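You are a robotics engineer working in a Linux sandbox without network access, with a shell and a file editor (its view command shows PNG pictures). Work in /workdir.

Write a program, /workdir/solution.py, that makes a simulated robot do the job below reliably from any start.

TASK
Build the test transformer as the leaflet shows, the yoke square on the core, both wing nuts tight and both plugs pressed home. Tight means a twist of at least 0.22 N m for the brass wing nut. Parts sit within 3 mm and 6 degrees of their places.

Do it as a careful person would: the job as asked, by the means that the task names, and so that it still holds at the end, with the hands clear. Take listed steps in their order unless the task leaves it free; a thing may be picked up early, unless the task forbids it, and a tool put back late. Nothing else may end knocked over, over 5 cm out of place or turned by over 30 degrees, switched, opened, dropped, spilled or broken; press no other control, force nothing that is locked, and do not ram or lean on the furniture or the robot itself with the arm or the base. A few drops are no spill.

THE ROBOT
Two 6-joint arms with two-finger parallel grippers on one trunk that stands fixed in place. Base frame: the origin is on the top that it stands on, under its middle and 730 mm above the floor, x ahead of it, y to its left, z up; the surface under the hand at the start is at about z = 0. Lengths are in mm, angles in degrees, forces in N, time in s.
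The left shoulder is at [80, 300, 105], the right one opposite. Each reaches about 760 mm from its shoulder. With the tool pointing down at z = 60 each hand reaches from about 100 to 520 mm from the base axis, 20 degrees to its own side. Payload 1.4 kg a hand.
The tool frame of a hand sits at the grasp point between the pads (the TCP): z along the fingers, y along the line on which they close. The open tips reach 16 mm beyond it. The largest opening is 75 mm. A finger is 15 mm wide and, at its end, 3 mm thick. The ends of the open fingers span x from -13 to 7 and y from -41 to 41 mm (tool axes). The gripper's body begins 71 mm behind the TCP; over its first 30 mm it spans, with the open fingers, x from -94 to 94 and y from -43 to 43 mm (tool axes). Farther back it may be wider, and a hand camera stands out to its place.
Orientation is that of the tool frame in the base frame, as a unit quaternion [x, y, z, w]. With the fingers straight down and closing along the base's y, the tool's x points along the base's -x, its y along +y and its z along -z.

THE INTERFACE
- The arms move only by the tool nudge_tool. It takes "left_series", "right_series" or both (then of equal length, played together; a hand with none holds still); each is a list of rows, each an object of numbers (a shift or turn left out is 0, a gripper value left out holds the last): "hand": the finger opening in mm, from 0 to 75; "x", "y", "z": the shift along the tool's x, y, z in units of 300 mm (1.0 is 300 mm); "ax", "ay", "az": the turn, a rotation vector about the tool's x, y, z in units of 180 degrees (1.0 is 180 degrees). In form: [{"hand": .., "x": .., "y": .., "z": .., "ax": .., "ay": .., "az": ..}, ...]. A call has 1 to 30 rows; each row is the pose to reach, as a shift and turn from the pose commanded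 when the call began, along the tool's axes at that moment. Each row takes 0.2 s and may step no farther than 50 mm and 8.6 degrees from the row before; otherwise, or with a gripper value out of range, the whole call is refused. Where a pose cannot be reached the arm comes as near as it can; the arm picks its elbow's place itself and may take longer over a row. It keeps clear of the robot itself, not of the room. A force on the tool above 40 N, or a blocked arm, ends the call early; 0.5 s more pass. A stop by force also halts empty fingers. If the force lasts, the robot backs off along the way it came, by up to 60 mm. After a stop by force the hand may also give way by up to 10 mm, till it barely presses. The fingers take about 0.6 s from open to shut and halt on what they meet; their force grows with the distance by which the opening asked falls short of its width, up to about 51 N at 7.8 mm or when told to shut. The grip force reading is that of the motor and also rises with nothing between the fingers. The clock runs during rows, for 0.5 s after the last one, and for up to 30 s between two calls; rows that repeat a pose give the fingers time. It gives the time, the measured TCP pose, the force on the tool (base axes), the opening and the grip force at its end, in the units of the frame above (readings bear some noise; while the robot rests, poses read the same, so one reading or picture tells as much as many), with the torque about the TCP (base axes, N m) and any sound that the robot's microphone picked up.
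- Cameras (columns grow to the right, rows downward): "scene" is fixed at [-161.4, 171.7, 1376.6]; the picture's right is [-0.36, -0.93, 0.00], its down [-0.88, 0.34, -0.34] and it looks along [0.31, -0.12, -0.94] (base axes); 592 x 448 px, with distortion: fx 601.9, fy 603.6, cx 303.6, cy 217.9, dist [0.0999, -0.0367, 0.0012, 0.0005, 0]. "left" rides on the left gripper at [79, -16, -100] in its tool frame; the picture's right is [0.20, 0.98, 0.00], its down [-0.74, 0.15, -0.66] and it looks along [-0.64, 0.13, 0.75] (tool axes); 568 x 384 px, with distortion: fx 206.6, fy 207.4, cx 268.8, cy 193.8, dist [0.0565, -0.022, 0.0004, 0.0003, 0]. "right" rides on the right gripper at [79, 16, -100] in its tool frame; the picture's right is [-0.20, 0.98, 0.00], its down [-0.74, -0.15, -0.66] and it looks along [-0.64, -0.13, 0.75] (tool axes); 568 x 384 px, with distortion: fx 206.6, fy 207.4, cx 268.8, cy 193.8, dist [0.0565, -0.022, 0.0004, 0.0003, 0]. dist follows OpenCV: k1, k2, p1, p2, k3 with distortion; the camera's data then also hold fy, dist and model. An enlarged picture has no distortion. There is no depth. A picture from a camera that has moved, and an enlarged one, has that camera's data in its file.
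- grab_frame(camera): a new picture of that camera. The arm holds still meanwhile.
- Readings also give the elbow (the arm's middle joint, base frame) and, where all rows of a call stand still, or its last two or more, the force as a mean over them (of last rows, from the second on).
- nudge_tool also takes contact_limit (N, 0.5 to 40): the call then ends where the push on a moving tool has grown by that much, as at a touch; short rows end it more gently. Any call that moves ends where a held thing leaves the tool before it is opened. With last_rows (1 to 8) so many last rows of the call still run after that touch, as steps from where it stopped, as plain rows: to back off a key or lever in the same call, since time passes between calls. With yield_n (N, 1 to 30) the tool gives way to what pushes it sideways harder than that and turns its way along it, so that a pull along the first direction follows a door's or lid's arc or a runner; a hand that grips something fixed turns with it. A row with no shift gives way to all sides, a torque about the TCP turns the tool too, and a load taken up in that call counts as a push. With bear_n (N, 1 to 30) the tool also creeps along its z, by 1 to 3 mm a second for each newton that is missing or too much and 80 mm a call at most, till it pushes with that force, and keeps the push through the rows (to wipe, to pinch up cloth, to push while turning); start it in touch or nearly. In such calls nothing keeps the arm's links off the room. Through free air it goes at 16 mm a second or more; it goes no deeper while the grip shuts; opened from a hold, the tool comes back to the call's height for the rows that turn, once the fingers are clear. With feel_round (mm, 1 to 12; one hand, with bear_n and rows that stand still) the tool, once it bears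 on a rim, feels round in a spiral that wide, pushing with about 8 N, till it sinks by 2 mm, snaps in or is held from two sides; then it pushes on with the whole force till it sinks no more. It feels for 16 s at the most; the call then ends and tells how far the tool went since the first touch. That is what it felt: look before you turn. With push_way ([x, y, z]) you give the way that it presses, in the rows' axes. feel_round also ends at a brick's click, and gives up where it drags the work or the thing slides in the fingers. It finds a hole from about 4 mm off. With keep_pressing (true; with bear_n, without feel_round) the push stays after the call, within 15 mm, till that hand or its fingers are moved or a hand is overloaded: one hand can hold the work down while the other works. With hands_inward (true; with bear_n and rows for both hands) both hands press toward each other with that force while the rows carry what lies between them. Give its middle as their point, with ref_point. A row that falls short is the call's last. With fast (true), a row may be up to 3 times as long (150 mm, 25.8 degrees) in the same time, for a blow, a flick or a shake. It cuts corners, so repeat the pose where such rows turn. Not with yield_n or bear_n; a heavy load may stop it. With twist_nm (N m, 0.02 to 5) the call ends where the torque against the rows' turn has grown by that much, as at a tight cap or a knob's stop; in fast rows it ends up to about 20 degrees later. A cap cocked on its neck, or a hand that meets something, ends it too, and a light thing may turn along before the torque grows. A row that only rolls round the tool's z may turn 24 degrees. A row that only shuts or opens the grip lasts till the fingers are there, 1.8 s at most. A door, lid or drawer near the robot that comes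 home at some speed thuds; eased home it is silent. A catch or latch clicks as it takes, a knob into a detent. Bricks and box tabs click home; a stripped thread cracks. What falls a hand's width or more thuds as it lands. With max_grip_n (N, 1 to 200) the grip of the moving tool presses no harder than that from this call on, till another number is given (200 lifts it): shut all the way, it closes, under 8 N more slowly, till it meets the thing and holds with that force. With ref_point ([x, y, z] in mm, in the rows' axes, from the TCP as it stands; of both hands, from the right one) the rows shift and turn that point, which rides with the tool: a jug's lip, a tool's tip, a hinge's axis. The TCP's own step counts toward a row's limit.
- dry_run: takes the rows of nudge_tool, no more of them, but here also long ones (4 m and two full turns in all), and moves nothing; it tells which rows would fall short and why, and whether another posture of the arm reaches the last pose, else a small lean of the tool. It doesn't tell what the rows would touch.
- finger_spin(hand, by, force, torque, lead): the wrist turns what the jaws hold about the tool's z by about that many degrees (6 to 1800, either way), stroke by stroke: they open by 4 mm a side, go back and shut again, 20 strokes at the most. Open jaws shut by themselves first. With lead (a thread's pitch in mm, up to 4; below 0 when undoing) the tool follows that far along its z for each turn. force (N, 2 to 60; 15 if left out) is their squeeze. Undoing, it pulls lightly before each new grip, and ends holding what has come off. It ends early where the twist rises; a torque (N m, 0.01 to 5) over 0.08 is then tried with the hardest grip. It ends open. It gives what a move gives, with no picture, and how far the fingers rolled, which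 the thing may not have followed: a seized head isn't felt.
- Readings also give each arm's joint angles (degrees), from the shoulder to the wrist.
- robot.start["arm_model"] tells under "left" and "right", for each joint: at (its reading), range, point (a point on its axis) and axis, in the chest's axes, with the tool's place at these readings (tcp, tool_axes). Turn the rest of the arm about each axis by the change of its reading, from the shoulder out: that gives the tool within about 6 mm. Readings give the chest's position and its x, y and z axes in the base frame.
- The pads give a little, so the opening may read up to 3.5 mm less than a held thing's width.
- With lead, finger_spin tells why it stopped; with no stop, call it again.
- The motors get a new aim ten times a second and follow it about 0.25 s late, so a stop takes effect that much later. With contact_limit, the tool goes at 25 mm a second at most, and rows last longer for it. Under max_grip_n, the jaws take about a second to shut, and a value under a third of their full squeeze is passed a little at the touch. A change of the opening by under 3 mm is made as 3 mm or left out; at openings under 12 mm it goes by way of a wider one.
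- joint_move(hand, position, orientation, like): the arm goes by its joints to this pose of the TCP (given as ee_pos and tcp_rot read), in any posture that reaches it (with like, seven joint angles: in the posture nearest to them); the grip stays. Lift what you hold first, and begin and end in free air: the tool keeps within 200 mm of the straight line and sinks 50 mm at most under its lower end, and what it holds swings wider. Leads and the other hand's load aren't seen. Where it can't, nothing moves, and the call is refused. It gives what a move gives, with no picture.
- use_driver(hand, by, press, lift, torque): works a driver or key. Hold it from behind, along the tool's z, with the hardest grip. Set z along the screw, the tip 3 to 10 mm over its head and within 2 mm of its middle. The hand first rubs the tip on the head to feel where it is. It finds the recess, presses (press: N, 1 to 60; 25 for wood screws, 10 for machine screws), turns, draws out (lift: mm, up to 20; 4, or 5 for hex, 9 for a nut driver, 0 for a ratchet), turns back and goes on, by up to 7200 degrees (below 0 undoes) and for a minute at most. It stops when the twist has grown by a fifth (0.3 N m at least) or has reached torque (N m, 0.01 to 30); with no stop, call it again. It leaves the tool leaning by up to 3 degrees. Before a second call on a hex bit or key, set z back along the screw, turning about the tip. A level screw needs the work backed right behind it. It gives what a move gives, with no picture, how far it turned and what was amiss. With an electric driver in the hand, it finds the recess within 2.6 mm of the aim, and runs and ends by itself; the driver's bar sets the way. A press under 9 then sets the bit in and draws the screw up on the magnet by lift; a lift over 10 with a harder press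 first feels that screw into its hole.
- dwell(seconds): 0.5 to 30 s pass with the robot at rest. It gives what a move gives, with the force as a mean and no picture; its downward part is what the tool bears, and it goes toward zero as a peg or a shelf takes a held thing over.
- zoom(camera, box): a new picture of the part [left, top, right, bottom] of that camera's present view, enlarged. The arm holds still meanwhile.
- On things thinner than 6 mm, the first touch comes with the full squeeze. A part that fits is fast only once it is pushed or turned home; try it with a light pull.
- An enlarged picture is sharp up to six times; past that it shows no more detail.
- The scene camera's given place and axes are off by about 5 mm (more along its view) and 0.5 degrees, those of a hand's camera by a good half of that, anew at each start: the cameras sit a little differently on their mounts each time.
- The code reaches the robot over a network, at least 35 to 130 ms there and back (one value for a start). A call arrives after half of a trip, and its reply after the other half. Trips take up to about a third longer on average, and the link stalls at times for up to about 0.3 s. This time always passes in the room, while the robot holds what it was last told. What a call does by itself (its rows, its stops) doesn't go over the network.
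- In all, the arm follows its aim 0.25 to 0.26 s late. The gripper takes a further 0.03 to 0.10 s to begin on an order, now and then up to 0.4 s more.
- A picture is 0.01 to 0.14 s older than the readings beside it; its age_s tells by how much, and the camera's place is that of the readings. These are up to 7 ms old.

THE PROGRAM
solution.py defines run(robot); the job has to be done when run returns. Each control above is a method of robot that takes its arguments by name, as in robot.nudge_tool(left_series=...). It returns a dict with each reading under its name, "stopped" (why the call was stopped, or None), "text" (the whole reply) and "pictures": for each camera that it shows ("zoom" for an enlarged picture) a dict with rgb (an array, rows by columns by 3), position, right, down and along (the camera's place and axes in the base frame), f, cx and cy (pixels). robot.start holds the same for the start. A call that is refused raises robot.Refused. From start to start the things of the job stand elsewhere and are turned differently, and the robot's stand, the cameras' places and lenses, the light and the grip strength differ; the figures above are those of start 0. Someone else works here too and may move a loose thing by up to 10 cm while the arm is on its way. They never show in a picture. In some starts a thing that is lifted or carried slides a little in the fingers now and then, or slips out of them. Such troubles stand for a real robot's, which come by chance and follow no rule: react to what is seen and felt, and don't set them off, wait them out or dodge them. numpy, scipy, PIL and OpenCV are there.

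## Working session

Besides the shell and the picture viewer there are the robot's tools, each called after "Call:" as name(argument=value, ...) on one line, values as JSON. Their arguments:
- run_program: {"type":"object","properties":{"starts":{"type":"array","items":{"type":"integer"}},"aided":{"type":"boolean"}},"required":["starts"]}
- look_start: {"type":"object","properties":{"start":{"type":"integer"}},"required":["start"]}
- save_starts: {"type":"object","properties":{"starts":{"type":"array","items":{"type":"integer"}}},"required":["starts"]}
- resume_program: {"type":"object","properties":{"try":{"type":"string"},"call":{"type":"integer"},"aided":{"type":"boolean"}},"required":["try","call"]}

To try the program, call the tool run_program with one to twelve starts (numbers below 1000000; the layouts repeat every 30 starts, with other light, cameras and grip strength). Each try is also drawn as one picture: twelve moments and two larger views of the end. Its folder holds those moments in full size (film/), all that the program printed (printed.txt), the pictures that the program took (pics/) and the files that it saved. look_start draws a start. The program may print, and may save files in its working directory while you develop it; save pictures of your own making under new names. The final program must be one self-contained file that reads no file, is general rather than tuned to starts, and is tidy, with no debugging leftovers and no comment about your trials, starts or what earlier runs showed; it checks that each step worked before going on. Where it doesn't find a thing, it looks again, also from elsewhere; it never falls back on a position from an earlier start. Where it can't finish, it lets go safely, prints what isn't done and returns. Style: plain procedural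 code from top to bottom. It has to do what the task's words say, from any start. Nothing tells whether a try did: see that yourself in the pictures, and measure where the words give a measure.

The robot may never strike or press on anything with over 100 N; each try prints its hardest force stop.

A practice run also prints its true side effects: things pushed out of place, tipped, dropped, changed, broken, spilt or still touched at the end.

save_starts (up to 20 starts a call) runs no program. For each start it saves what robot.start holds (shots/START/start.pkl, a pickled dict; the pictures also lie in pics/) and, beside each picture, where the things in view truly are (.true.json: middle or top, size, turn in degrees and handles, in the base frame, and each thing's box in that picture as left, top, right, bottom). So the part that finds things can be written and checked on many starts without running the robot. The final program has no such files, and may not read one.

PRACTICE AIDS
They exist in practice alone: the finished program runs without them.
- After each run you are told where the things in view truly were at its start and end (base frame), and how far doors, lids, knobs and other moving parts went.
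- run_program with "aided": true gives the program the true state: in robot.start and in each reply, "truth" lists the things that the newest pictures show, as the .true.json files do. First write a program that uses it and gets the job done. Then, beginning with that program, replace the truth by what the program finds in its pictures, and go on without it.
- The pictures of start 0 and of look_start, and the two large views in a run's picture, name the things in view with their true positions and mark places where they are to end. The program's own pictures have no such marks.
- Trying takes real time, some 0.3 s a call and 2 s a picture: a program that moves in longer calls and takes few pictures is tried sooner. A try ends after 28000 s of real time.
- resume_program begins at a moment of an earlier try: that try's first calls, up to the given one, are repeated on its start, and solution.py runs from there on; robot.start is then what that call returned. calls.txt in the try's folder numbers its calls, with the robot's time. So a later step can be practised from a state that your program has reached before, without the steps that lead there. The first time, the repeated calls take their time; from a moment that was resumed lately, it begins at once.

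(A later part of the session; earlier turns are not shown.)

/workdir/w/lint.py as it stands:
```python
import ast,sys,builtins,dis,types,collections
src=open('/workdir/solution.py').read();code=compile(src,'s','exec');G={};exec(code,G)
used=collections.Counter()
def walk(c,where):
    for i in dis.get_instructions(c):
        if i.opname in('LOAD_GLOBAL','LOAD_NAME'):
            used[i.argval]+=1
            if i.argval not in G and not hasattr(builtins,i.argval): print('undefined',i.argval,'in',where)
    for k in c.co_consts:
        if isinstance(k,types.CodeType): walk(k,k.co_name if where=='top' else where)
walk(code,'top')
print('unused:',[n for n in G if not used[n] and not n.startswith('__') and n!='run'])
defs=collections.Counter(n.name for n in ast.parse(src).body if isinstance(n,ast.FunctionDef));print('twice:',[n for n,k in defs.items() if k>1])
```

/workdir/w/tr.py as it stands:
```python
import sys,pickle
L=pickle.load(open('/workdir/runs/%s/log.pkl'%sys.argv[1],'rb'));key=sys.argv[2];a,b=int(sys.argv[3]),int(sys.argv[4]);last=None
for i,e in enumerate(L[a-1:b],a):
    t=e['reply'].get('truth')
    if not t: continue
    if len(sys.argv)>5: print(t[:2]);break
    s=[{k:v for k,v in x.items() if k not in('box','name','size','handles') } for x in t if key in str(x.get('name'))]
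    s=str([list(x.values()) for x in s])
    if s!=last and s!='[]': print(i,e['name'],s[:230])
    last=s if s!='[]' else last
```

```bash
cd /workdir; cat src/00_head.py src/15_parts.py src/50_move.py
```

```text
"""Builds the test transformer of the leaflet with two arms and their hand cameras.

Every part is a small solid model whose edges are fitted to enlarged pictures. The
fits also calibrate the arms, whose readings are off by degrees, and guide each part
onto its place. Lengths are in mm, angles in degrees, poses are 4 x 4 matrices.
"""
from contextlib import suppress
from functools import lru_cache

import cv2
import numpy as np
from scipy.spatial import ConvexHull
from scipy.spatial.transform import Rotation

cv2.setNumThreads(1)
EYE = np.eye(4)
SIDES = ("left", "right")
S = {}  # all that is known at present: readings, commands, calibration, parts


# ---------------------------------------------------------------- poses

def shift(x=0.0, y=0.0, z=0.0):
    pose = np.eye(4)
    pose[:3, 3] = x, y, z
    return pose


def turn(axis, degrees):
    i, j = {"x": (1, 2), "y": (2, 0), "z": (0, 1)}[axis]
    pose = np.eye(4)
    pose[i, i] = pose[j, j] = np.cos(np.radians(degrees))
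    pose[j, i] = np.sin(np.radians(degrees))
    pose[i, j] = -pose[j, i]
    return pose


def inv(pose):
    back = np.eye(4)
    back[:3, :3] = pose[:3, :3].T
    back[:3, 3] = -pose[:3, :3].T @ pose[:3, 3]
    return back


def apply(pose, points):
    return np.asarray(points, float) @ pose[:3, :3].T + pose[:3, 3]


def from_six(six):
    """The pose of a shift and a rotation vector."""
    pose = shift(*six[:3])
    pose[:3, :3] = cv2.Rodrigues(np.radians(np.asarray(six[3:], float)))[0]
    return pose


def to_six(pose):
    return np.r_[pose[:3, 3], np.degrees(Rotation.from_matrix(pose[:3, :3]).as_rotvec())]


def carry(pose):
    """The matrix that takes a small shift and turn from a pose's own frame into the outer one."""
    x, y, z = np.radians(pose[:3, 3])
    matrix = np.kron(np.eye(2), pose[:3, :3])
    matrix[:3, 3:] = np.array([[0, -z, y], [z, 0, -x], [-y, x, 0]]) @ pose[:3, :3]
    return matrix


def spread(*deviations):
    return np.diag(np.square(deviations, dtype=float))


def between(a, b, share):
    return a @ from_six(share * to_six(inv(a) @ b))


def apart(a, b):
    """How far two poses are from each other: (mm, degrees)."""
    six = to_six(inv(a) @ b)
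    return norm(six[:3]), norm(six[3:])


def miss_of(pose, place):
    """The shift and the turn, along the base's axes, that take a place to a pose."""
    return np.r_[(pose - place)[:3, 3], to_six(pose @ inv(place))[3:]]


def moved(pose, six):
    """A pose shifted, and turned about its own origin, along the base's axes."""
    return shift(*pose[:3, 3]) @ from_six(six) @ shift(*-pose[:3, 3]) @ pose


def norm(v):
    return np.linalg.norm(v, axis=-1)


def unit(v):
    return v / np.maximum(norm(v), 1e-9)[..., None]


def wrap(degrees, period=360.0):
    return (degrees + period / 2) % period - period / 2


def bearing(v):
    return np.degrees(np.arctan2(v[1], v[0]))


# ---------------------------------------------------------------- the parts and how they may lie

MAT, FOOT = 10.0, 28.4  # the heights of the board's mat and of the stand's foot
ROUND, HALF, QUARTER = range(0, 360, 15), range(0, 180, 12), range(0, 90, 15)
ON_SIDE = [turn("y", 90), turn("x", 90), turn("x", -90), turn("x", 180)]


def resting(shape, attitude=EYE, raised=0.0):
    """The pose in which a model lies on the mat in this attitude."""
    return shift(0, 0, MAT + raised - apply(attitude, shape["edges"][:, :3])[:, 2].min()) @ attitude


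def rests(kind):
    """How a part may lie, the usual ways first: (pose, the turns about the vertical that differ)."""
    shape = SHAPES[kind]
    if kind in ("plate", "bar"):
        return [(resting(shape, raised=12), HALF), (resting(shape), HALF)]
    if kind.endswith("coil"):
        return [(resting(shape, attitude), ROUND) for attitude in (EYE, *ON_SIDE)]
    if kind.endswith("plug"):
        odd = [(resting(shape, turn("x", 90)), ROUND)] + [(resting(shape, turn("x", 180)), HALF)] * (kind == "bridging plug")
        return [(resting(shape, turn("y", 90)), ROUND), (resting(shape, raised=1), HALF), *odd]
    if kind == "nut":  # upright, on the hub and one wing, or on the hub's rim and both wings
        lying = [turn("y", 90) @ turn("z", 19.5), turn("y", 90) @ turn("z", -19.5), turn("y", 124)]
        return [(resting(shape), HALF)] + [(resting(shape, attitude), ROUND) for attitude in lying]
    return [(resting(shape), QUARTER if kind == "spacer" else HALF)]


# ---------------------------------------------------------------- moving
# The joints are springs with friction. So each aim leads the angles that are wanted: by
# what friction holds back, by the sag under the load, and by the force to be exerted.

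STIFFNESS = np.array([80, 80, 80, 10, 10, 10])  # N m per radian
FRICTION = np.array([0.15, 0.26, 0.25, 0.22, 0.2, 0.18])  # degrees
PARKED = {"left": np.array([35, -15, -5, 80, 0, 0.0]), "right": np.array([-35, -15, -5, 80, 0, 0.0])}
WEIGHTS = {"red coil": 3.0, "blue coil": 3.0, "yoke": 5.5, "bar": 0.8, "plate": 0.2}  # N


def note_readings(reply):
    S["time"] = reply["time"]
    S["snaps"] += "heard: snap" in reply["text"]
    for side in SIDES:
        pose = shift(*reply[side + "_ee_pos"])
        pose[:3, :3] = Rotation.from_quat(reply[side + "_tcp_rot"]).as_matrix()
        S[side].update(joints=solve(SHOULDER[side], pose), reading=pose, angles=reply[side + "_joint angles"],
                       width=reply[side + "_grip_width"], force=np.array(reply[side + "_ft_force"]),
                       twist=reply[side + "_moment"][2])


def compliance(side, joints, point):
    """The matrix that takes a force (N) at a point, and a torque (N m), to the joints' give."""
    frames = true_chain(side, joints)
    axes = np.array([frame[:3, "xyz".index(axis)] for frame, (_, axis) in zip(frames, LINKS)])
    levers = (point - np.array([frame[:3, 3] for frame in frames[:6]])) / 1000
    return np.degrees(np.c_[np.cross(axes, levers), axes] / STIFFNESS[:, None])


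def aim_for(side, joints, load=(0, 0, 0, 0, 0, 0), point=(0, 0, 14)):
    """The aim that keeps these angles while a point of the tool's frame exerts a force and a torque."""
    arm, tool = S[side], tool_at(side, joints)
    aim = joints + arm["droop"] + compliance(side, joints, apply(tool, point)) @ load
    if arm["holds"] in WEIGHTS:
        middle = apply(tool @ arm["grip"], S["parts"][arm["holds"]]["shape"]["corners"].mean(0))
        aim += compliance(side, joints, middle)[:, 2] * WEIGHTS[arm["holds"]]
    return aim


def settle(side):
    """Commands the pose that the arm has: rows count from the last command, and a stop leaves that unknown."""
    arm = S[side]
    aim = np.clip(aim_for(side, arm["joints"]), LOWEST, HIGHEST)
    pose = chain(SHOULDER[side], aim)[6]
    with suppress(S["robot"].Refused):
        note_readings(S["robot"].joint_move(hand=side, position=pose[:3, 3].tolist(), like=list(arm["angles"]),
                                            orientation=Rotation.from_matrix(pose[:3, :3]).as_quat().tolist()))
        arm.update(aim=aim, adrift=False)
    note("SETTLE", side, not arm["adrift"], aim - arm["joints"])


def send(side, aims, opening=None, fast=False):
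    """Plays joint aims as rows, with one opening or one for each. Tells why the robot stopped early, if it did."""
    arm, steps, aims = S[side], [], np.clip(aims, LOWEST - 1.5, HIGHEST + 1.5)
    for before, aim, hand in zip([arm["aim"], *aims], aims, np.broadcast_to(opening, len(aims))):
        count = 1 + int(strides(before, aim, 47, 25 if fast else 8.2))
        steps += [(step, hand) for step in np.linspace(before, aim, count + 1)[1:]]
    for first in range(0, len(steps), 30):
        back, rows = inv(chain(EYE, arm["aim"])[6]), []
        for aim, hand in steps[first:first + 30]:
            six = to_six(back @ chain(EYE, aim)[6]) / (300, 300, 300, 180, 180, 180)
            rows.append(dict(zip(("x", "y", "z", "ax", "ay", "az"), six.tolist())))
            if hand is not None:
                rows[-1]["hand"] = arm["opening"] = float(hand)
        reply = S["robot"].nudge_tool(**{side + "_series": rows}, **({"fast": True} if fast else {}))
        note_readings(reply)
        arm["aim"] = aim
        if reply["stopped"] or "out of reach" in reply["text"]:
            note("STOPPED " + (reply["stopped"] or "out of reach"))
            for each in SIDES:
                S[each].update(aim=S[each]["joints"], adrift=True)
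            return reply["stopped"] or "out of reach"
    return None


def play(side, path, opening=None, loads=None, point=(0, 0, 14), fast=False):
    """Leads the arm through these joint angles, with a load to exert at each if there is any."""
    arm, rubbing, aims = S[side], np.zeros(6), []
    if leeway(side, np.array(path)).min() < min(leeway(side, arm["joints"]), 0) - 0.5:
        return "out of reach"
    if arm["adrift"]:
        settle(side)
    for k, (before, joints) in enumerate(zip([arm["joints"], *path], path)):
        rubbing = np.clip(rubbing + (joints - before) / 0.08, -1, 1)
        aims.append(aim_for(side, joints, np.zeros(6) if loads is None else loads[k], point) + FRICTION * rubbing)
    return send(side, aims, opening, fast)


def rows_along(way, millimetres=44.0, degrees=7.8):
    """Joint angles along a way, in steps no longer than that, which begin and end gently."""
    path, legs = [], list(zip(way, way[1:]))
    for k, (a, b) in enumerate(legs):
        length = strides(a, b, millimetres, degrees)
        head, tail = [0.5] * (k == 0), [0.5, 0.15] * (k == len(legs) - 1)
        steps = np.array(head + [1.0] * max(int(np.ceil(length - sum(head + tail))), not head + tail) + tail)
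        path += [a + (b - a) * share for share in np.cumsum(steps) / steps.sum()]
    return path


def hinders(side, joints):
    """Whether an arm is near where the other one would be at these joint angles."""
    other = other_side(side)
    return gaps(moving_balls(other), tool_at(other, joints)[None], arm_obstacles(side), 70)[0] < 60


def travel(side, goal, opening=None):
    """Takes the arm round all that is known to the goal's joint angles. Tells whether it got there."""
    arm, other = S[side], other_side(side)
    if leeway(side, goal) < 0:
        return False
    if parked(other) and hinders(other, goal):
        travel(other, PARKED[other] * (2.7, 1, 1, 1, 1, 1))
    way = find_way(side, goal, opening, 12) or find_way(side, goal, opening, 6)
    if way is None or play(side, rows_along([arm["joints"], *way], 32.0 if arm["holds"] else 44.0) + [goal], opening):
        return False
    if np.abs(goal - arm["joints"]).max() > 1.6:
        note("ASTRAY", side, goal - arm["joints"])
        arm["adrift"] = True
        return not play(side, rows_along([arm["joints"], goal])) and np.abs(goal - arm["joints"]).max() < 4
    arm["droop"] = arm["droop"] + 0.1 * np.clip(goal - arm["joints"], -0.6, 0.6)
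    return True


def parked(side):
    return np.abs(S[side]["joints"] - PARKED[side]).max() < 3


def park(side):
    return parked(side) or travel(side, PARKED[side])


def line(side, start, goal, step):
    """Joint angles that take the tool straight from one pose to another, and gently to rest."""
    distance, angle = apart(start, goal)
    count = int(max(distance / step, angle / 3.5)) + 1
    shares = [*(np.arange(1, count) / count), 1 - 0.25 / count, 1]
    return list(joints_for(side, np.array([between(start, goal, share) for share in shares])))


def glide(side, goal, step=10.0, opening=None):
    return play(side, line(side, tool_at(side), goal, step), opening)


def downward(newtons):
    return np.array([0, 0, -newtons, 0, 0, 0.0])


def open_to(side, opening, rows=3):
    return send(side, [S[side]["aim"]] * rows, opening)
```

```bash
cd /workdir; cat src/10_shapes.py | sed -n 60,124p; grep -n "" runs/018_start66/notes.txt | awk -F: '{ $1=""; print }' | grep -n -A45 "PLAN left nut" | cut -c1-200 | head -120
```

```text
            "hollows": [block((-h, h), (c - h, c + h), z) for c in at]}


def stand_model(*more):
    bodies = [("slate", block((-60, 60), (-105, 105), (14, 28.4), 3.6)), ("dark", block((-13, 13), (-29, 29), (28, 54))), *more]
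    for s, paint in ((1, "red"), (-1, "blue")):
        bodies += [("dark", block((-13, 13), (s * 29, s * 55), (28, 120))),
                   ("any", rod(0, s * 90, [(6, 28), (6, 145.7)], 6)),
                   ("any", rod(0, s * 90, [(3, 145.7), (3, 167.2), (2.2, 168)])),
                   (paint, block((-54, -42), (s * 27, s * 57), (27, 28.5)))]
        bodies += [("dark", block((t * 13.3, t * 23.8), (s * 18.2, s * 65.7), (28.3, 53.8))) for t in (1, -1)]
    return model(bodies, spacing=1.5)


def coil_model(paint):
    top, bottom = pierced(paint, 28, 28, (47.5, 50)), pierced(paint, 28, 28, (0, 2.5))
    winding = [("copper", block((-25, 25), (-25, 25), (2.5, 44), 3))]
    sockets = [rod(-36.1, y, [(r, 49), (r, 50)], 24) for y in (-9.5, 9.5) for r in (2.3, 3.6)]
    return model([(paint, block((-44, -25), (-18.8, 18.8), (31, 50)))], top["fill"] + bottom["fill"] + winding,
                 top["outlines"] + bottom["outlines"], top["hollows"] + sockets)


def nut_model():
    wing = [(6.5, 1.25), (16.5, 7.9), (17, 9.3), (17, 17.6), (16.3, 19.2), (15.2, 19.9), (10.9, 19.9), (9.9, 19.3), (6.5, 12.1)]
    wings = [np.array([(x, s * y, z) for x in (-1.5, 1.5) for y, z in wing]) for s in (1, -1)]
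    return model([("brass", p) for p in (rod(0, 0, [(7.5, 0), (7.5, 11)], 32), *wings)],
                 hollows=[rod(0, 0, [(3.36, 0), (3.36, 11)], 24)], spacing=0.7)


def plug_model(paint, height, extras=()):
    pins = [("brass", rod(0, y, [(1.88, 0), (1.88, -14), (1.1, -15)])) for y in (-9.5, 9.5)]
    return model([(paint, block((-6.5, 6.5), (-16, 16), (0, height), 2)), *pins, *extras], spacing=0.8)


BULB = rod(0, 0, [(5.9 * np.cos(a), 28.45 + 5.9 * np.sin(a)) for a in np.radians(range(-50, 76, 25))])
SHAPES = {
    "stand": stand_model(),
    "stand with bar": stand_model(("steel", block((-11, 11), (-102, 102), (146, 154)))),
    "spacer": model(**pierced("tan", 24, 24, (0, 8))),
    "red coil": coil_model("red"),
    "blue coil": coil_model("blue"),
    "plate": model(**pierced("brown", 24, 68, (0, 6), (-42, 42))),
    "yoke": model([("dark", block((-13, 13), (-55, 55), (0, 26)))]),
    "bar": model([("steel", block((-11, 11), (-102, 102), (0, 8)))],
                 hollows=[rod(0, y, [(3.7, 7), (3.7, 8)], 24) for y in (-90, 90)]),
    "nut": nut_model(),
    "bridging plug": plug_model("dark", 26),
    "lamp plug": plug_model("yellow", 18, [("any", rod(0, 0, [(5, 18), (5, 22.45)])), ("any", BULB)]),
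    "holder": model([("tan", block((-15, 15), (-65, 65), (0, 16)))],
                    hollows=[rod(0, y, [(2.7, 15), (2.7, 16)]) for y in (-49.5, -30.5, 30.5, 49.5)]),
    "plate rack": model([("tan", block((-30, 30), (s * 59.4, s * 67), (0, 11.8))) for s in (1, -1)]),
    "bar rack": model([("tan", block((-24.6, 24.6), (s * 56.2, s * 63.6), (0, 11.8))) for s in (1, -1)]),
}


def tips_model(opening):
    """The outlines of the fingertips."""
    points = np.array([(5.1, 0, 14.8), (6.2, 0, 13.7), (-5.4, 0, 14.8), (5.1, 1.5, 14.8), (6.2, 2.55, 13.7), (-5.4, 1.5, 14.8),
                       (6.05, -0.1, -6), (-23.1, -0.1, -6), (6.05, 6.2, -6), (-23.1, 3, -6)])
    tips = model([("dark", (points + (0, opening / 2, 0)) * (1, s, 1)) for s in (1, -1)], spacing=0.4)
    tips["edges"] = tips["edges"][tips["edges"][:, 2] > -5.5]
    tips["edges"][:, 13] = 0
    return tips


217:  214  398.0 PLAN left nut right False tilt 3 > 61 width 11 to [ 338.25 -223.08   15.74]
218-  217  406.5 search left nut met 0.81 like 0.85 seen 1.00 n 97
219-  217    elsewhere (np.float64(13.844843855329346), np.float64(39.430988810480265))
220-  217  406.5 WENT WRONG pick left nut
221-  217 SNAP plan left nut t 406.5
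222-  217    sits? left nut [  56.51 -241.83 -145.48  -87.81   45.94   62.03]
223:  217  406.5 PLAN left nut right False tilt 7 > 61 width 11 to [ 288.32 -258.17   15.74]
224-  219  411.0 search left nut met 0.77 like 0.87 seen 1.00 n 130
225-  221  414.5 see left nut met 0.68 like 0.87 seen 0.91 n 207
226-  222    at part [-0.14  0.31 -0.59  0.14 -0.25  0.16] 0.6
227-  223    closed left nut 11.1 of 11
228-  225  423.5 held left nut met 0.54 like 0.81 seen 0.48 n 90
229-  225    moved in hand [-3.2 -0.3 -1.3 -0.1  0.2  0. ]
230-  227  427.3 held left nut met 0.49 like 0.81 seen 0.44 n 88
231-  227    moved in hand [-0.6  0.  -0.2  0.1 -1.1  0.1]
232-  228    borne 1.0 [-1.64 -1.21 -2.01 -0.19  0.3  -0.17]
233-  233  436.7 WEDGED 11.1
234-  233  436.7 WENT WRONG place left nut
235-  234  436.7 held left nut met 0.49 like 0.83 seen 0.45 n 84
236-  234    moved in hand [-0.2  0.   2.2  0.2 -1.6 -0.4]
237-  236  440.7 held left nut met 0.53 like 0.85 seen 0.46 n 93
238-  236    moved in hand [ 0.5 -0.2 -0.8  0.   0.5  0.2]
239-  237    borne 1.0 [ 0.07 -0.55  3.7   0.08  0.17 -0.23]
240-  241  448.4 WEDGED 11.1
241-  242  448.4 held left nut met 0.57 like 0.84 seen 0.45 n 81
242-  242    moved in hand [-1.9 -0.1  0.3 -0.1  7.7  0.3]
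243-  244  452.9 held left nut met 0.60 like 0.80 seen 0.50 n 89
244-  244    moved in hand [-0.4  0.1 -0.2 -0.1  3.1 -0.3]
245-  245    borne 1.0 [-1.35 -0.73 -1.08 -0.32  0.08 -0.28]
246-  249  460.6 WEDGED 10.7
247-  250  460.6 held left nut met 0.70 like 0.85 seen 0.52 n 81
248-  250    moved in hand [ 0.6  0.1 -1.8  0.2  4.5 -0.3]
249-  252  464.9 held left nut met 0.84 like 0.85 seen 0.52 n 85
250-  252    moved in hand [ 0.5 -0.2 -1.4  0.3  3.3 -0.5]
251-  253    borne 1.0 [-1.07  0.19  1.93 -0.    0.11  0.14]
252-  257  472.6 WEDGED 10.7
253-  258  472.6 held left nut met 0.79 like 0.90 seen 0.57 n 77
254-  258    moved in hand [ 0.5  0.1 -0.9  0.1  0.4 -0.1]
255-  260  474.3 held left nut met 0.79 like 0.88 seen 0.57 n 86
256-  260    moved in hand [ 0.2  0.1 -0.4  0.   0.2  0. ]
257-  261    borne 1.0 [-0.9  -0.24  2.9   0.03 -0.11 -0.04]
258-  265  482.1 WEDGED 10.7
259-  265 GAVE UP left nut
260-  266  482.1 held left nut met 0.78 like 0.90 seen 0.57 n 79
261-  266    moved in hand [ 0.3  0.1 -0.3  0.   0.1  0.1]
262-  268  485.4 held left nut met 0.70 like 0.86 seen 0.54 n 86
263-  268    moved in hand [ 0.1  0.1 -0.   0.1 -0.4  0.1]
264-  269    borne 1.0 [ 0.05 -0.92  2.26 -0.1  -0.4   0.15]
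265-  273  493.5 WEDGED 10.7
266-  274  493.5 held left nut met 0.76 like 0.88 seen 0.57 n 80
267-  274    moved in hand [-0.  -0.   0.4 -0.1 -0.5  0.2]
268-  276  495.2 held left nut met 0.76 like 0.87 seen 0.56 n 83
```

```bash
cd /workdir; python3 w/tr.py 018_start66 nut 212 250 | cut -c1-220 | head -70; sed -n 214,245p runs/018_start66/calls.txt | cut -c1-160
```

```text
212 nudge_tool [[[398.0, -190.0, 17.0], -165.0, 90, [4.0, 30.0]], [[332.0, -350.0, 17.0], 103.0, 90, [4.0, 30.0]]]
222 nudge_tool [[[400.0, -190.0, 18.0], -166.0, 90, [7.0, 28.0]], [[332.0, -350.0, 17.0], 103.0, 90, [4.0, 30.0]]]
223 nudge_tool [[[401.0, -191.0, 18.0], -165.0, 92, [9.0, 26.0]], [[332.0, -350.0, 17.0], 103.0, 90, [4.0, 30.0]]]
224 nudge_tool [[[400.0, -191.0, 61.0], -165.0, 92, [52.0, 69.0]], [[332.0, -350.0, 17.0], 103.0, 90, [4.0, 30.0]]]
226 nudge_tool [[[283.0, -255.0, 82.0], 136.0, 34, [67.0, 97.0]], [[332.0, -350.0, 17.0], 103.0, 90, [4.0, 30.0]]]
228 nudge_tool [[[282.0, -255.0, 23.0], 136.0, 34, [7.0, 38.0]], [[332.0, -350.0, 17.0], 103.0, 90, [4.0, 30.0]]]
229 nudge_tool [[[281.0, -255.0, 23.0], 136.0, 34, [7.0, 38.0]], [[332.0, -350.0, 17.0], 103.0, 90, [4.0, 30.0]]]
230 nudge_tool [[[286.0, -252.0, 33.0], 137.0, 33, [18.0, 49.0]], [[332.0, -350.0, 17.0], 103.0, 90, [4.0, 30.0]]]
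231 nudge_tool [[[276.0, -263.0, 41.0], 137.0, 33, [25.0, 56.0]], [[332.0, -350.0, 17.0], 103.0, 90, [4.0, 30.0]]]
232 nudge_tool [[[275.0, -262.0, 100.0], 137.0, 33, [84.0, 115.0]], [[332.0, -350.0, 17.0], 103.0, 90, [4.0, 30.0]]]
233 nudge_tool [[[272.0, -263.0, 95.0], 137.0, 33, [80.0, 111.0]], [[332.0, -350.0, 17.0], 103.0, 90, [4.0, 30.0]]]
235 nudge_tool [[[398.0, -194.0, 72.0], -166.0, 92, [64.0, 80.0]], [[332.0, -350.0, 17.0], 103.0, 90, [4.0, 30.0]]]
237 nudge_tool [[[398.0, -194.0, 18.0], -166.0, 92, [9.0, 26.0]], [[332.0, -350.0, 17.0], 103.0, 90, [4.0, 30.0]]]
239 nudge_tool [[[396.0, -188.0, 18.0], -166.0, 93, [10.0, 26.0]], [[332.0, -350.0, 17.0], 103.0, 90, [4.0, 30.0]]]
240 nudge_tool [[[396.0, -189.0, 76.0], -166.0, 93, [68.0, 84.0]], [[332.0, -350.0, 17.0], 103.0, 90, [4.0, 30.0]]]
241 nudge_tool [[[398.0, -194.0, 76.0], -166.0, 93, [67.0, 84.0]], [[332.0, -350.0, 17.0], 103.0, 90, [4.0, 30.0]]]
243 nudge_tool [[[333.0, -222.0, 78.0], 90.0, 93, [62.0, 95.0]], [[332.0, -350.0, 17.0], 103.0, 90, [4.0, 30.0]]]
245 nudge_tool [[[332.0, -223.0, 20.0], 88.0, 94, [5.0, 36.0]], [[332.0, -350.0, 17.0], 103.0, 90, [4.0, 30.0]]]
247 nudge_tool [[[338.0, -223.0, 20.0], 88.0, 93, [5.0, 35.0]], [[332.0, -350.0, 17.0], 103.0, 90, [4.0, 30.0]]]
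248 nudge_tool [[[338.0, -223.0, 80.0], 88.0, 93, [64.0, 95.0]], [[332.0, -350.0, 17.0], 103.0, 90, [4.0, 30.0]]]
249 nudge_tool [[[333.0, -223.0, 80.0], 89.0, 93, [65.0, 95.0]], [[332.0, -350.0, 17.0], 103.0, 90, [4.0, 30.0]]]
214 398.0 s zoom
215 403.5 s nudge_tool
216 406.5 s nudge_tool
217 406.6 s zoom
218 411.0 s nudge_tool
219 411.0 s zoom
220 414.5 s nudge_tool
221 414.6 s zoom
222 416.1 s nudge_tool
223 421.9 s nudge_tool
224 423.5 s nudge_tool
225 423.5 s zoom
226 427.3 s nudge_tool
227 427.3 s zoom
228 429.8 s nudge_tool
229 430.6 s nudge_tool
230 431.8 s nudge_tool
231 433.3 s nudge_tool
232 435.1 s nudge_tool
233 436.7 s nudge_tool
234 436.7 s zoom
235 440.7 s nudge_tool
236 440.8 s zoom
237 443.4 s nudge_tool
238 444.1 s nudge_tool
239 445.3 s nudge_tool
240 447.1 s nudge_tool
241 448.4 s nudge_tool
242 448.5 s zoom
243 452.9 s nudge_tool
244 452.9 s zoom
245 455.5 s nudge_tool
```

```bash
cd /workdir; python3 w/show.py 4 018_start66 219 221 225 227 234 242 250 258; cat w/show.py | head -30
```

```text
import sys,glob,pickle
from PIL import Image,ImageDraw
cols=int(sys.argv[1]);ims=[]
for a in sys.argv[2:]:
    if not a.lstrip('-').isdigit():
        run='runs/'+a;L=pickle.load(open(run+'/log.pkl','rb'));fs=sorted(glob.glob(run+'/pics/*zoom.png'),key=lambda f:int(f.split('/')[-1].split('_')[0]));Z=[i+1 for i,e in enumerate(L) if e['name']=='zoom'];name=a;continue
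    i=int(a);k=i if i<0 else next(k for k,z in enumerate(Z) if z>=i)
    w=1278//cols;h=w*384//568
    im=Image.open(fs[k]).convert('RGB').resize((w,h));ImageDraw.Draw(im).text((3,3),name+' '+str(Z[k]),fill=(255,0,255));ims.append(im)
S=Image.new('RGB',(w*cols,h*((len(ims)+cols-1)//cols)))
for k,im in enumerate(ims): S.paste(im,(k%cols*w,k//cols*h))
S.save('/workdir/w/a.png')
```

View /workdir/w/a.png

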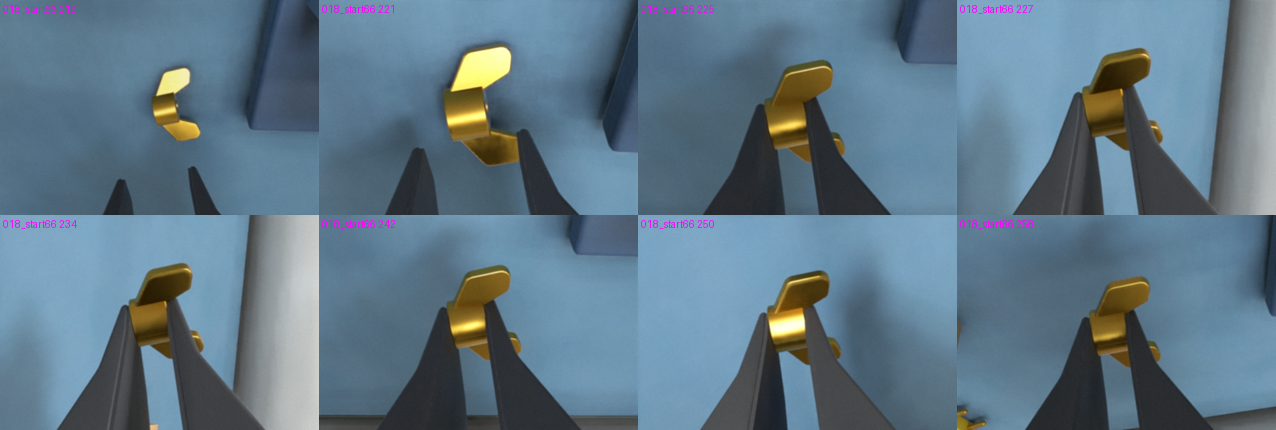

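```bash
cd /workdir; grep -c WEDGED runs/01[3-8]*/notes.txt | grep -v ":0"; grep -h -A4 "closed .* nut .* of 11" runs/01[5-8]*/notes.txt | grep -E "closed|moved in hand" | awk '/closed/{printf "\n%s ", $5; n=0; next} n==0{$1="";printf "%s", $0; n=1}' | head -70; sed -n '/^def note_grip/,/^def spot_stand/p;/^def see_held/,/^$/p;/^def see_part/,/^$/p' src/65_find.py | head -120
```

```text
runs/018_start66/notes.txt:11

11.2  moved in hand [-0.1 -0.5 -1.2 0.6 2.2 -0.9]
10.0  moved in hand [ 0.3 -0.1 -0.3 0.4 1.3 0.1]
10.4  moved in hand [-0.9 -0.2 -0.4 0.2 5.8 -0. ]
10.3  moved in hand [-2. -0.2 -1.4 -0.1 2.8 -0.3]
10.4  moved in hand [ 0.2 -0.2 -0.4 0.1 1.9 -0.1]
10.2  moved in hand [ 0.8 0.2 -1.2 0.2 0.9 0.2]
10.9  moved in hand [-2.7 -0.3 -1.5 0.6 3.7 -1. ]
10.3  moved in hand [-3.8 -0.3 -0.5 0.2 -3.2 -0.4]
10.2  moved in hand [-2.3 0.1 -0.5 0.1 -1.5 -0.9]
10.1  moved in hand [ 0.4 -0. -1. 0. -0.2 -0.3]
0.0 
9.9  moved in hand [ 1.8 -0.1 -0.3 -0.4 0.3 0.1]
11.9  moved in hand [-1.6 0.3 -2. -0.4 25.9 0.4]
10.1  moved in hand [-2.1 -0.1 -1.2 0.1 7.3 -0.1]
10.3  moved in hand [ 0.9 -0.2 1.5 0.1 -2. -0.3]
10.2  moved in hand [ 0.9 -0.1 0.6 -0.3 -0.1 0.1]
10.4  moved in hand [-3.1 -0. -0.3 -0.1 -0.5 0.4]
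10.2  moved in hand [-3.7 -0.3 0.3 -0.4 -1.9 0.1]
10.2  moved in hand [-0.2 -0.3 -0.3 -0.5 -0.4 -0.1]
10.2  moved in hand [-1. -0. -0.3 -0.5 3.5 0. ]
10.2  moved in hand [-1.2 0. -1. 0.1 -1.5 0.4]
10.2  moved in hand [-0.5 -0.3 0.1 0.1 -0.4 -0.3]
10.2  moved in hand [-3.3 0.1 -1.6 0. 1.1 -0.3]
10.3  moved in hand [-2.2 -0.2 -0.7 0.2 3.3 -0.5]
10.2  moved in hand [ 1.5 -0.1 0.2 0.2 -0.1 -0. ]
10.3  moved in hand [ 1. -0.2 2.4 -0. 7.2 0.4]
10.1  moved in hand [ 1. -0.1 -0. 0.1 -0.2 0.2]
10.3  moved in hand [-2.2 -0.1 -0.6 -0.2 2.7 0.1]
10.2  moved in hand [ 0.7 -0.1 -0.1 -0.4 -0.2 -0.2]
10.2  moved in hand [ 0.2 -0.1 0.1 0.3 -1. 0.6]
10.2  moved in hand [ 0.3 -0.2 0.2 -0. -0.3 -0.2]
10.2  moved in hand [-0.2 -0. -0.2 0.1 -0.4 -0.4]
10.8  moved in hand [-1.7 -0.2 -1.8 -0. 5.5 0.2]
10.1  moved in hand [-1. -0.1 -0.6 -0.2 6.8 0. ]
10.1  moved in hand [-1.1 -0. -1.4 0. 4.6 0. ]
10.9  moved in hand [-0.7 0.2 -0.5 0.1 -2.6 -0.7]
10.1  moved in hand [-0.2 -0.3 -1.6 -0.3 1.4 0.7]
10.3  moved in hand [-1.6 0.1 -1.1 0.1 1.3 0.3]
10.1  moved in hand [-2.4 -0.3 -1.3 0.1 1.7 -0.3]
10.1  moved in hand [-1. -0.2 -1. 0. 1.3 -0.3]
10.2  moved in hand [-2.2 0.2 -1.1 0.1 0.5 -0.2]
10.2  moved in hand [-1.3 -0.2 -0.7 -0.3 -0.2 0.1]
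10.3  moved in hand [-1.8 -0. -1.5 0.6 13.3 -0.5]
10.3  moved in hand [-0.8 -0.2 -0.4 0.1 -0.5 -0.1]
10.3  moved in hand [ 0.5 -0.2 -0.4 -0.5 -1.1 0.1]
10.2  moved in hand [-2.6 -0.1 -1.7 0.2 1.8 0.2]
10.2  moved in hand [-1.6 0.2 -0.2 -0.3 -0.8 0.2]
10.4  moved in hand [-1.3 -0. 0.8 -0.1 -2.2 -0.5]
10.4  moved in hand [-0.3 -0.2 -0.5 0.3 -1.7 0.5]
10.1  moved in hand [ 1.2 -0.1 -0.6 0.3 -1.5 -0.1]
10.1  moved in hand [-1.5 -0.3 0.3 -0.3 -0. 0.1]
10.3  moved in hand [-2. -0.2 -0.6 0.3 -0.2 -0.3]
10.3  moved in hand [-0.7 -0.1 -0.7 -0.3 -0.3 -0.1]
10.2  moved in hand [ 0.2 -0.3 0.3 -0.2 1.6 -0.1]
10.6  moved in hand [-3.1 -0.1 -0.1 0. -3.1 -0.2]
10.2  moved in hand [ 1.4 -0.2 -1.2 0.5 -2. -0.4]
10.3  moved in hand [-3.5 -0.2 -1.9 -0.4 5.1 0.6]
10.2  moved in hand [ 0.7 -0.1 -0.9 -0.1 0.3 -0.1]
11.1  moved in hand [-3.2 -0.3 -1.3 -0.1 0.2 0. ]
10.0  moved in hand [ 0.6 -0.3 -0.7 -0.2 0.5 0.2]
10.4  moved in hand [-0.5 -0.1 -1.9 -0.3 2.2 0.3]def see_part(side, name, unsure=4.0):
    """Looks at a loose part from where the hand is, and if unsure all round it. Tells whether it showed."""
    part = S["parts"][name]
    shape, rest = part["shape"], at_rest(part["kind"], part["pose"])
    pose, tilt = (part["pose"], 5) if rest is None else (rest, 1)
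    if unsure > 3 and part["kind"] in SMALL:
        return search(name, [frame_part(side, shape, pose, 12 + 2 * unsure)], False, [pose])
    picture = frame_part(side, shape, pose, 4 + 2 * unsure)
    doubt = planar_doubt(shape, pose, unsure, unsure, 3 if rest is None else 1.5, tilt, tilt, 1 + unsure)
    fit = match(shape, inv(camera_of(picture)) @ pose, picture, screens_for(picture, [name]), doubt, 0.8)
    note("see " + name, fit)
    if fit["worth"] > (0.72 if unsure > 3 else 0.56):
        note_pose(name, fit, picture)
        return True
    return unsure > 3 and search(name, [frame_part(side, shape, pose, 50)], False, [camera_of(picture) @ fit["pose"], pose])

def note_grip(side, grip, slack=1.0):
    """Notes how a part was seen in the hand, but for what the pads would not let it do."""
    arm, pad = S[side], shift(0, 0, 8)
    most = np.array([99, slack, 99, 2.5 * slack, 180, 2.5 * slack])
    slip = np.clip(to_six(inv(pad) @ grip @ arm["taken at"] @ pad), -most, most)
    arm["grip"] = pad @ from_six(slip) @ inv(arm["taken at"] @ pad)


def see_held(side, unsure=2.0):
def see_held(side, unsure=2.0):
    """Looks how the part sits in the hand. Tells whether it is there."""
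    """Looks how the part sits in the hand. Tells whether it is there."""
    arm = S[side]
    arm = S[side]
    shape, back = S["parts"][arm["holds"]]["shape"], inv(arm["mount"])
    shape, back = S["parts"][arm["holds"]]["shape"], inv(arm["mount"])
    picture = frame_part(side, shape, tool_at(side) @ arm["grip"], 4 + 2 * unsure)
    picture = frame_part(side, shape, tool_at(side) @ arm["grip"], 4 + 2 * unsure)
    screens = [(hand_model(round(picture["width"])), back, 1.5)]
    screens = [(hand_model(round(picture["width"])), back, 1.5)]
    for scale in (unsure, 3 * unsure):
    for scale in (unsure, 3 * unsure):
        fit = match(shape, back @ arm["grip"], picture, screens, grip_doubt(side, scale), 0.75)
        fit = match(shape, back @ arm["grip"], picture, screens, grip_doubt(side, scale), 0.75)
        note("held " + arm["holds"], fit)
        note("held " + arm["holds"], fit)
        if fit["worth"] > 0.55 or (fit["met"] > 0.68 and fit["worth"] > 0.4):
        if fit["worth"] > 0.55 or (fit["met"] > 0.68 and fit["worth"] > 0.4):
            print("   moved in hand", to_six(shift(0, 0, -8) @ arm["mount"] @ fit["pose"] @ inv(arm["grip"]) @ shift(0, 0, 8)).round(1))
            print("   moved in hand", to_six(shift(0, 0, -8) @ arm["mount"] @ fit["pose"] @ inv(arm["grip"]) @ shift(0, 0, 8)).round(1))
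            note_grip(side, arm["mount"] @ fit["pose"])
            note_grip(side, arm["mount"] @ fit["pose"])
            return True
            return True
    return False
    return False



def note(what, fit=None, *more):
    if isinstance(fit, dict): print("%6.1f %s met %.2f like %.2f seen %.2f n %d" % (S.get("time", 0), what, fit["met"], fit["like"], fit["seen"], fit["count"]))
    else: print("%6.1f" % S.get("time", 0), what, *([] if fit is None else [fit]), *more)
```

```bash
cd /workdir; ls w; cat mk.sh; cat w/logger.py; cat w/full.py; ls runs/018_start66 | head -40 | tr '\n' ' '; for f in w/res*.py; do echo "== $f"; cat $f; done
```

```text
a.png
armfit.py
armfit2.py
b.png
base0.py
dev.py
e1.py
e2.py
e3.py
e4.py
e5.py
e6.py
e7.py
early.py
fake.py
fine.py
fit_h.py
fit_more.py
fit_parts.py
fit_stand.py
fit_stand2.py
fit_stand3.py
fit_tips.py
full.py
gather.pkl
gather.py
kin.py
kin0.py
l0.py
lag.py
lint.py
logger.py
p1.py
p1.txt
p2.py
p2.txt
p3.py
paints.pkl
paints.py
pd.py
play.py
rp.py
sheet.py
show.py
smoke.py
standviews.pkl
standviews2.pkl
standviews3.pkl
stiff.py
stiff2.py
stiff3.py
t1.py
t10.py
t11.py
t12.py
t13.py
t14.py
t15.py
t16.py
t17.py
t2.py
t3.py
t4.py
t5.py
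t6.py
t7.py
t8.py
t9.py
tab.py
tim.py
tm.py
tr.py
u1.py
u10.py
u11.py
u2.py
u3.py
u4.py
u5.py
u6.py
u7.py
u8.py
u9.py
v1.py
v10.py
v11.py
v12.py
v13.py
v2.py
v3.py
v4.py
v5.py
v6.py
v7.py
v8.py
v9.py
x1.py
x2.py
x3.py
x4.py
x5.py
x6.py
x7.py
x8.py
x9.py
y1.py
#!/bin/bash
# mk.sh [experiment.py]: builds solution.py
cd /workdir
if [ -n "$1" ]; then cat src/*.py w/logger.py "$@" > solution.py; else cat src/*.py > solution.py; fi
python3 w/lint.py; wc -l solution.py


# ---- development logging
import pickle, time, types, traceback, builtins, io
LOG = []
NOTES = []
def print(*a, **k):
    f = io.StringIO(); builtins.print(*a, file=f, end=''); NOTES.append('%4d ' % len(LOG) + f.getvalue())
def logged(robot):
    out = types.SimpleNamespace(start=robot.start, Refused=robot.Refused)
    def wrap_(name):
        def f(**k):
            t = time.time(); c = time.process_time()
            r = getattr(robot, name)(**k)
            LOG.append(dict(name=name, args=k, reply={a: b for a, b in r.items() if a != 'pictures'},
                            pics={c: {a: b for a, b in p.items() if a != 'rgb'} for c, p in r.get('pictures', {}).items()},
                            real=time.time() - t, cpu=c, aim={s: S[s].get('aim') for s in SIDES if s in S}))
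            if 'heard' in r.get('text', ''): print('HEARD', r['text'][r['text'].index('heard'):][:40].split('\n')[0])
            return r
        return f
    for n in ('nudge_tool', 'zoom', 'grab_frame', 'dwell', 'joint_move', 'dry_run', 'finger_spin'):
        setattr(out, n, wrap_(n))
    return out
def snap(tag):
    st = {k: v for k, v in S.items() if k != 'robot'}
    st['parts'] = {n: {k: v for k, v in p.items() if k != 'shape'} for n, p in S['parts'].items()}
    pickle.dump(st, open('state_%d.pkl' % len(LOG), 'wb')); print('SNAP', tag, 't', S['time'])
def save_log():
    pickle.dump(LOG, open('log.pkl', 'wb')); open('notes.txt', 'w').write('\n'.join(NOTES) + '\n')
np.set_printoptions(precision=2, suppress=True, linewidth=170)
class Cap(Exception): pass
_logged=logged
def logged(robot):
    out=_logged(robot)
    def guard(f):
        def g(**k):
            if S.get('time',0)>CAP_T or len(LOG)>CAP_N: raise Cap()
            return f(**k)
        return g
    out.nudge_tool=guard(out.nudge_tool);return out
CAP_T,CAP_N=1700,950
_fit_part=fit_part
FAILED=[]
def fit_part(name,*place):
    ok=_fit_part(name,*place)
    if not ok and KINDS[name] in SMALL:
        print('GAVE UP',name);FAILED.append(name)
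        for side in SIDES: free_hand(side)
        return True
    return ok
_run=run
def run(robot):
    try: _run(logged(robot))
    except Cap: print('CAPPED')
    except Exception: print(traceback.format_exc())
    finally:
        snap('end');save_log()
        builtins.print('\n'.join([l[:70] for l in NOTES if any(k in l for k in('WRONG','FELL','PUSH','thud','crack','Traceback','Not done','is built','SNAP end','GAVE','CAPPED','WEDGED','SHOVES','ASTRAY','FOLLOW'))][-10:]))
calls.txt film film.png log.pkl notes.txt pics printed.txt solution.py state_106.pkl state_117.pkl state_126.pkl state_137.pkl state_146.pkl state_157.pkl state_166.pkl state_178.pkl state_187.pkl state_198.pkl state_214.pkl state_217.pkl state_321.pkl state_335.pkl state_346.pkl state_361.pkl state_369.pkl state_384.pkl state_396.pkl state_415.pkl state_426.pkl state_437.pkl state_49.pkl state_59.pkl state_68.pkl state_79.pkl state_90.pkl == w/res*.pycat: 'w/res*.py': No such file or directory
```

```bash
cd /workdir; cat w/rp.py; cat w/dev.py | head -40; grep -l "resume\|pickle.loads" w/*.py; sed -n '/^def begin/,/^def /p' src/*.py | head -50
```

```text
import sys; sys.path.insert(0,'/workdir/w')
import dev
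from dev import *
import types
def state(run,call):
    """the latest snapshot at or before call"""
    ks=sorted(int(f.split('_')[-1][:-4]) for f in glob.glob(f'/workdir/runs/{run}/state_*.pkl'));k=max(x for x in ks if x<=call)
    S.clear();S.update(pickle.load(open(f'/workdir/runs/{run}/state_{k}.pkl','rb')))
    for p in S['parts'].values(): p['shape']=SHAPES[p['kind']]
    S.setdefault('stand',EYE)
    for s in SIDES: S[s].setdefault('adrift',False)
    return k
_L={}
def log(run):
    if run not in _L: _L[run]=pickle.load(open(f'/workdir/runs/{run}/log.pkl','rb'))
    return _L[run]
def shot(run,call):
    L=log(run);Z=[i+1 for i,e in enumerate(L) if e['name']=='zoom'];k=next(k for k,z in enumerate(Z) if z>=call);call=Z[k]
    f=sorted(glob.glob(f'/workdir/runs/{run}/pics/*zoom.png'),key=lambda f:int(f.split('/')[-1].split('_')[0]))[k];s=dict(L[call-1]['pics']['zoom'],rgb=np.array(Image.open(f).convert('RGB')))
    last=[e['reply'] for e in L[:call] if 'left_ee_pos' in e['reply']]
    if last and 'left' in S: note_readings(last[-1])
    return s,L[call-1]['args']['camera']
def feed(run,call):
    """the next zoom gives this picture"""
    s,side=shot(run,call);S['robot']=types.SimpleNamespace(zoom=lambda **k:dict(pictures=dict(zoom=s)));return s,side
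FITS=[]
_match=dev.match
def spy(shape,pose,picture,screens,*a,**k):
    f=_match(shape,pose,picture,screens,*a,**k);FITS.append((shape,f,picture,screens,pose));return f
dev.match=spy
def draw(fits,s,scale=1):
    im=cv2.resize(s['rgb'],None,fx=scale,fy=scale,interpolation=cv2.INTER_CUBIC).copy()
    for shape,f,pic,screens,_ in fits:
        e=seen_edges(shape,f['pose'],pic,screens,gap=4,most=3000)
        if not len(e): continue
        px,n=project_edges(e,f['pose'],pic);pl,cl=find_steps(pic,px,n,2)
        for u,o in zip(px,np.abs(pl).min(1)<1): cv2.circle(im,tuple(((u+.5)*scale*8-4).astype(int)),7,(0,255,0) if o else (255,0,255),-1,cv2.LINE_AA,3)
    return im
import os
os.environ['OMP_NUM_THREADS']=os.environ['OPENBLAS_NUM_THREADS']='1'
import glob,json,pickle,sys
import numpy as np
from PIL import Image
np.set_printoptions(precision=2,suppress=True,linewidth=170)
for f in sorted(glob.glob('/workdir/src/*.py')): exec(compile(open(f).read(),f,'exec'))
def cam_of(j):
    T=np.eye(4);R=np.array([j['right'],j['down'],j['along']]).T
    u,_,v=np.linalg.svd(R);T[:3,:3]=u@v;T[:3,3]=j['position'];return T
def load(f,mat=None):
    j=json.load(open(f[:-4]+'.json'));j['rgb']=np.array(Image.open(f).convert('RGB'))
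    if 'dist' in j:
        K=np.array([[j['f'],0,j['cx']],[0,j['fy'],j['cy']],[0,0,1]]);K2=K.copy();K2[1,1]=j['f']
        j['rgb']=cv2.undistort(j['rgb'],K,np.array(j['dist']),None,K2)
    p=prepare(j,mat_tint(tints(j['rgb'])) if mat is None else mat);p['cam']=cam_of(j);p['rgb']=j['rgb'];p['file']=f
    return p
def overlay(pic,items,screens=(),scale=2,gap=4):
    im=cv2.resize(pic['rgb'],None,fx=scale,fy=scale,interpolation=cv2.INTER_CUBIC)
    for k,(shape,pose) in enumerate(items):
        others=[(s,p,-0.12) for j,(s,p) in enumerate(items) if j!=k]
        e=seen_edges(shape,pose,pic,[*screens,*others],gap=gap,most=3000)
        if not len(e): continue
        px,n=project_edges(e,pose,pic)
        pl,cl=find_steps(pic,px,n,2)
        ok=np.abs(pl).min(1)<1
        for u,o in zip(px,ok):
            cv2.circle(im,tuple(((u+.5)*scale*8-4).astype(int)),8,(0,255,0) if o else (255,0,255),-1,cv2.LINE_AA,3)
    return im
def tile(ims,cols,out):
    h=max(i.shape[0] for i in ims);w=max(i.shape[1] for i in ims)
    S_=np.zeros((h*((len(ims)+cols-1)//cols),w*cols,3),np.uint8)
    for k,i in enumerate(ims): S_[k//cols*h:k//cols*h+i.shape[0],k%cols*w:k%cols*w+i.shape[1]]=i
    Image.fromarray(S_).save(out)
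def ray(pic,u,cam=None):
    cam=pic['cam'] if cam is None else cam
    return cam[:3,3],cam[:3,:3]@np.r_[(np.array(u)-pic['middle'])/pic['f'],1]
def on_z(pic,u,z,cam=None):
    o,d=ray(pic,u,cam);return o+d*(z-o[2])/d[2]
def on_axis(pic,u,k,val,cam=None):
def begin(robot):
    S.clear()
    S.update(robot=robot, errors=np.zeros(39), stand=EYE, sightings=[], headroom=180, snaps=0, done=[], left={}, right={})
    S["parts"] = {name: {"kind": kind, "shape": SHAPES[kind], "pose": None, "seat": None, "last": None,
                         "refuted": [], "bad grips": []} for name, kind in KINDS.items()}
    note_readings(robot.start)
    for side in SIDES:
        arm, lens = S[side], robot.start["pictures"][side]
        mount = inv(arm["reading"]) @ camera_pose(lens)
        arm.update({"aim": arm["joints"], "opening": arm["width"], "holds": None, "grip": None, "lens": lens,
                    "droop": np.zeros(6), "adrift": False, "read mount": mount, "mount": mount,
                    "mat": mat_tint(tints(lens["rgb"]))})


def spot_stand(side, target):
```

```bash
cd /workdir; awk '$1>=376 && $1<=436' runs/018_start54/notes.txt | cut -c1-170; python3 w/tr.py 018_start54 bridging 380 440 | cut -c1-150
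```

```text
 377  741.4 twist 8.0 turned -5.78 0.3 33.3 [2.8 1.5 2.4] leeway 7.4
 378  742.6 twist 11.5 turned -9.14 0.34 33.3 [1.9 0.2 1.7] leeway 7.1
 379  743.8 twist 15.0 turned -12.28 0.43 33.3 [ 0.1  0.  -0.7] leeway 6.9
 380  745.0 twist 18.5 turned -15.77 0.45 33.3 [3.8 1.7 2.3] leeway 7.1
 383  747.6 nut on stud met 0.74 like 0.85 seen 0.92 n 159
 383    nut at [ -0.17 -90.73 153.45] axis [0.02 0.01 1.  ] yaw 12
 383  747.6 DONE right nut
 383 SNAP plan bridging plug t 747.6
 383    sits? bridging plug [ 204.84 -505.51  -66.5  -128.09 -121.15   -3.43]
 385  758.2 search bridging plug
 386  765.6 PUSH bridging plug [-44.    76.21   0.  ]
 393  778.5 search bridging plug met 0.78 like 0.58 seen 1.00 n 27
 393 SNAP plan bridging plug t 778.5
 393    sits? bridging plug [ 197.94 -491.25  -67.08 -123.91  129.54    0.48]
 395  788.7 search bridging plug met 0.65 like 0.72 seen 1.00 n 57
 395 SNAP plan bridging plug t 788.7
 395    sits? bridging plug [ 192.38 -533.42  -93.23   -6.89    4.9    89.68]
 395  788.7 PLAN bridging plug right True tilt 32 > 30 width 13 to [309.34 138.82 119.  ]
 397  797.9 search bridging plug
 397    elsewhere True
 397  797.9 WENT WRONG pick bridging plug
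 399  805.5 search bridging plug
 401  809.7 search bridging plug
 403  814.0 search bridging plug
 405  823.2 SETTLE left True [ 0.05  0.06 -0.02  0.04 -0.18 -0.02]
 431  858.5 search holder met 0.98 like 0.83 seen 0.84 n 142
 431  858.5 search lamp plug met 0.96 like 0.92 seen 1.00 n 70
 431  858.5 search bridging plug met 0.72 like 0.66 seen 1.00 n 43
 431 SNAP plan bridging plug t 858.5
 431    sits? bridging plug [ 222.19 -506.27  -66.83 -128.72 -121.09   -2.77]
 433  872.1 search bridging plug
 433 GAVE UP bridging plug
 433  872.1 DONE bridging plug
 433 SNAP plan lamp plug t 872.1
 433    sits? lamp plug [ 163.79 -128.98 -103.12   -3.1    90.63    3.57]
 433  872.1 PLAN lamp plug right False tilt 34 > 35 width 32 to [ 283.42 -121.3    16.5 ]
 435  884.8 search lamp plug met 0.96 like 0.92 seen 1.00 n 136
380 nudge_tool [[[370.0, -189.0, 32.0], -92.0, 0, [11.0, 52.0]]]
```

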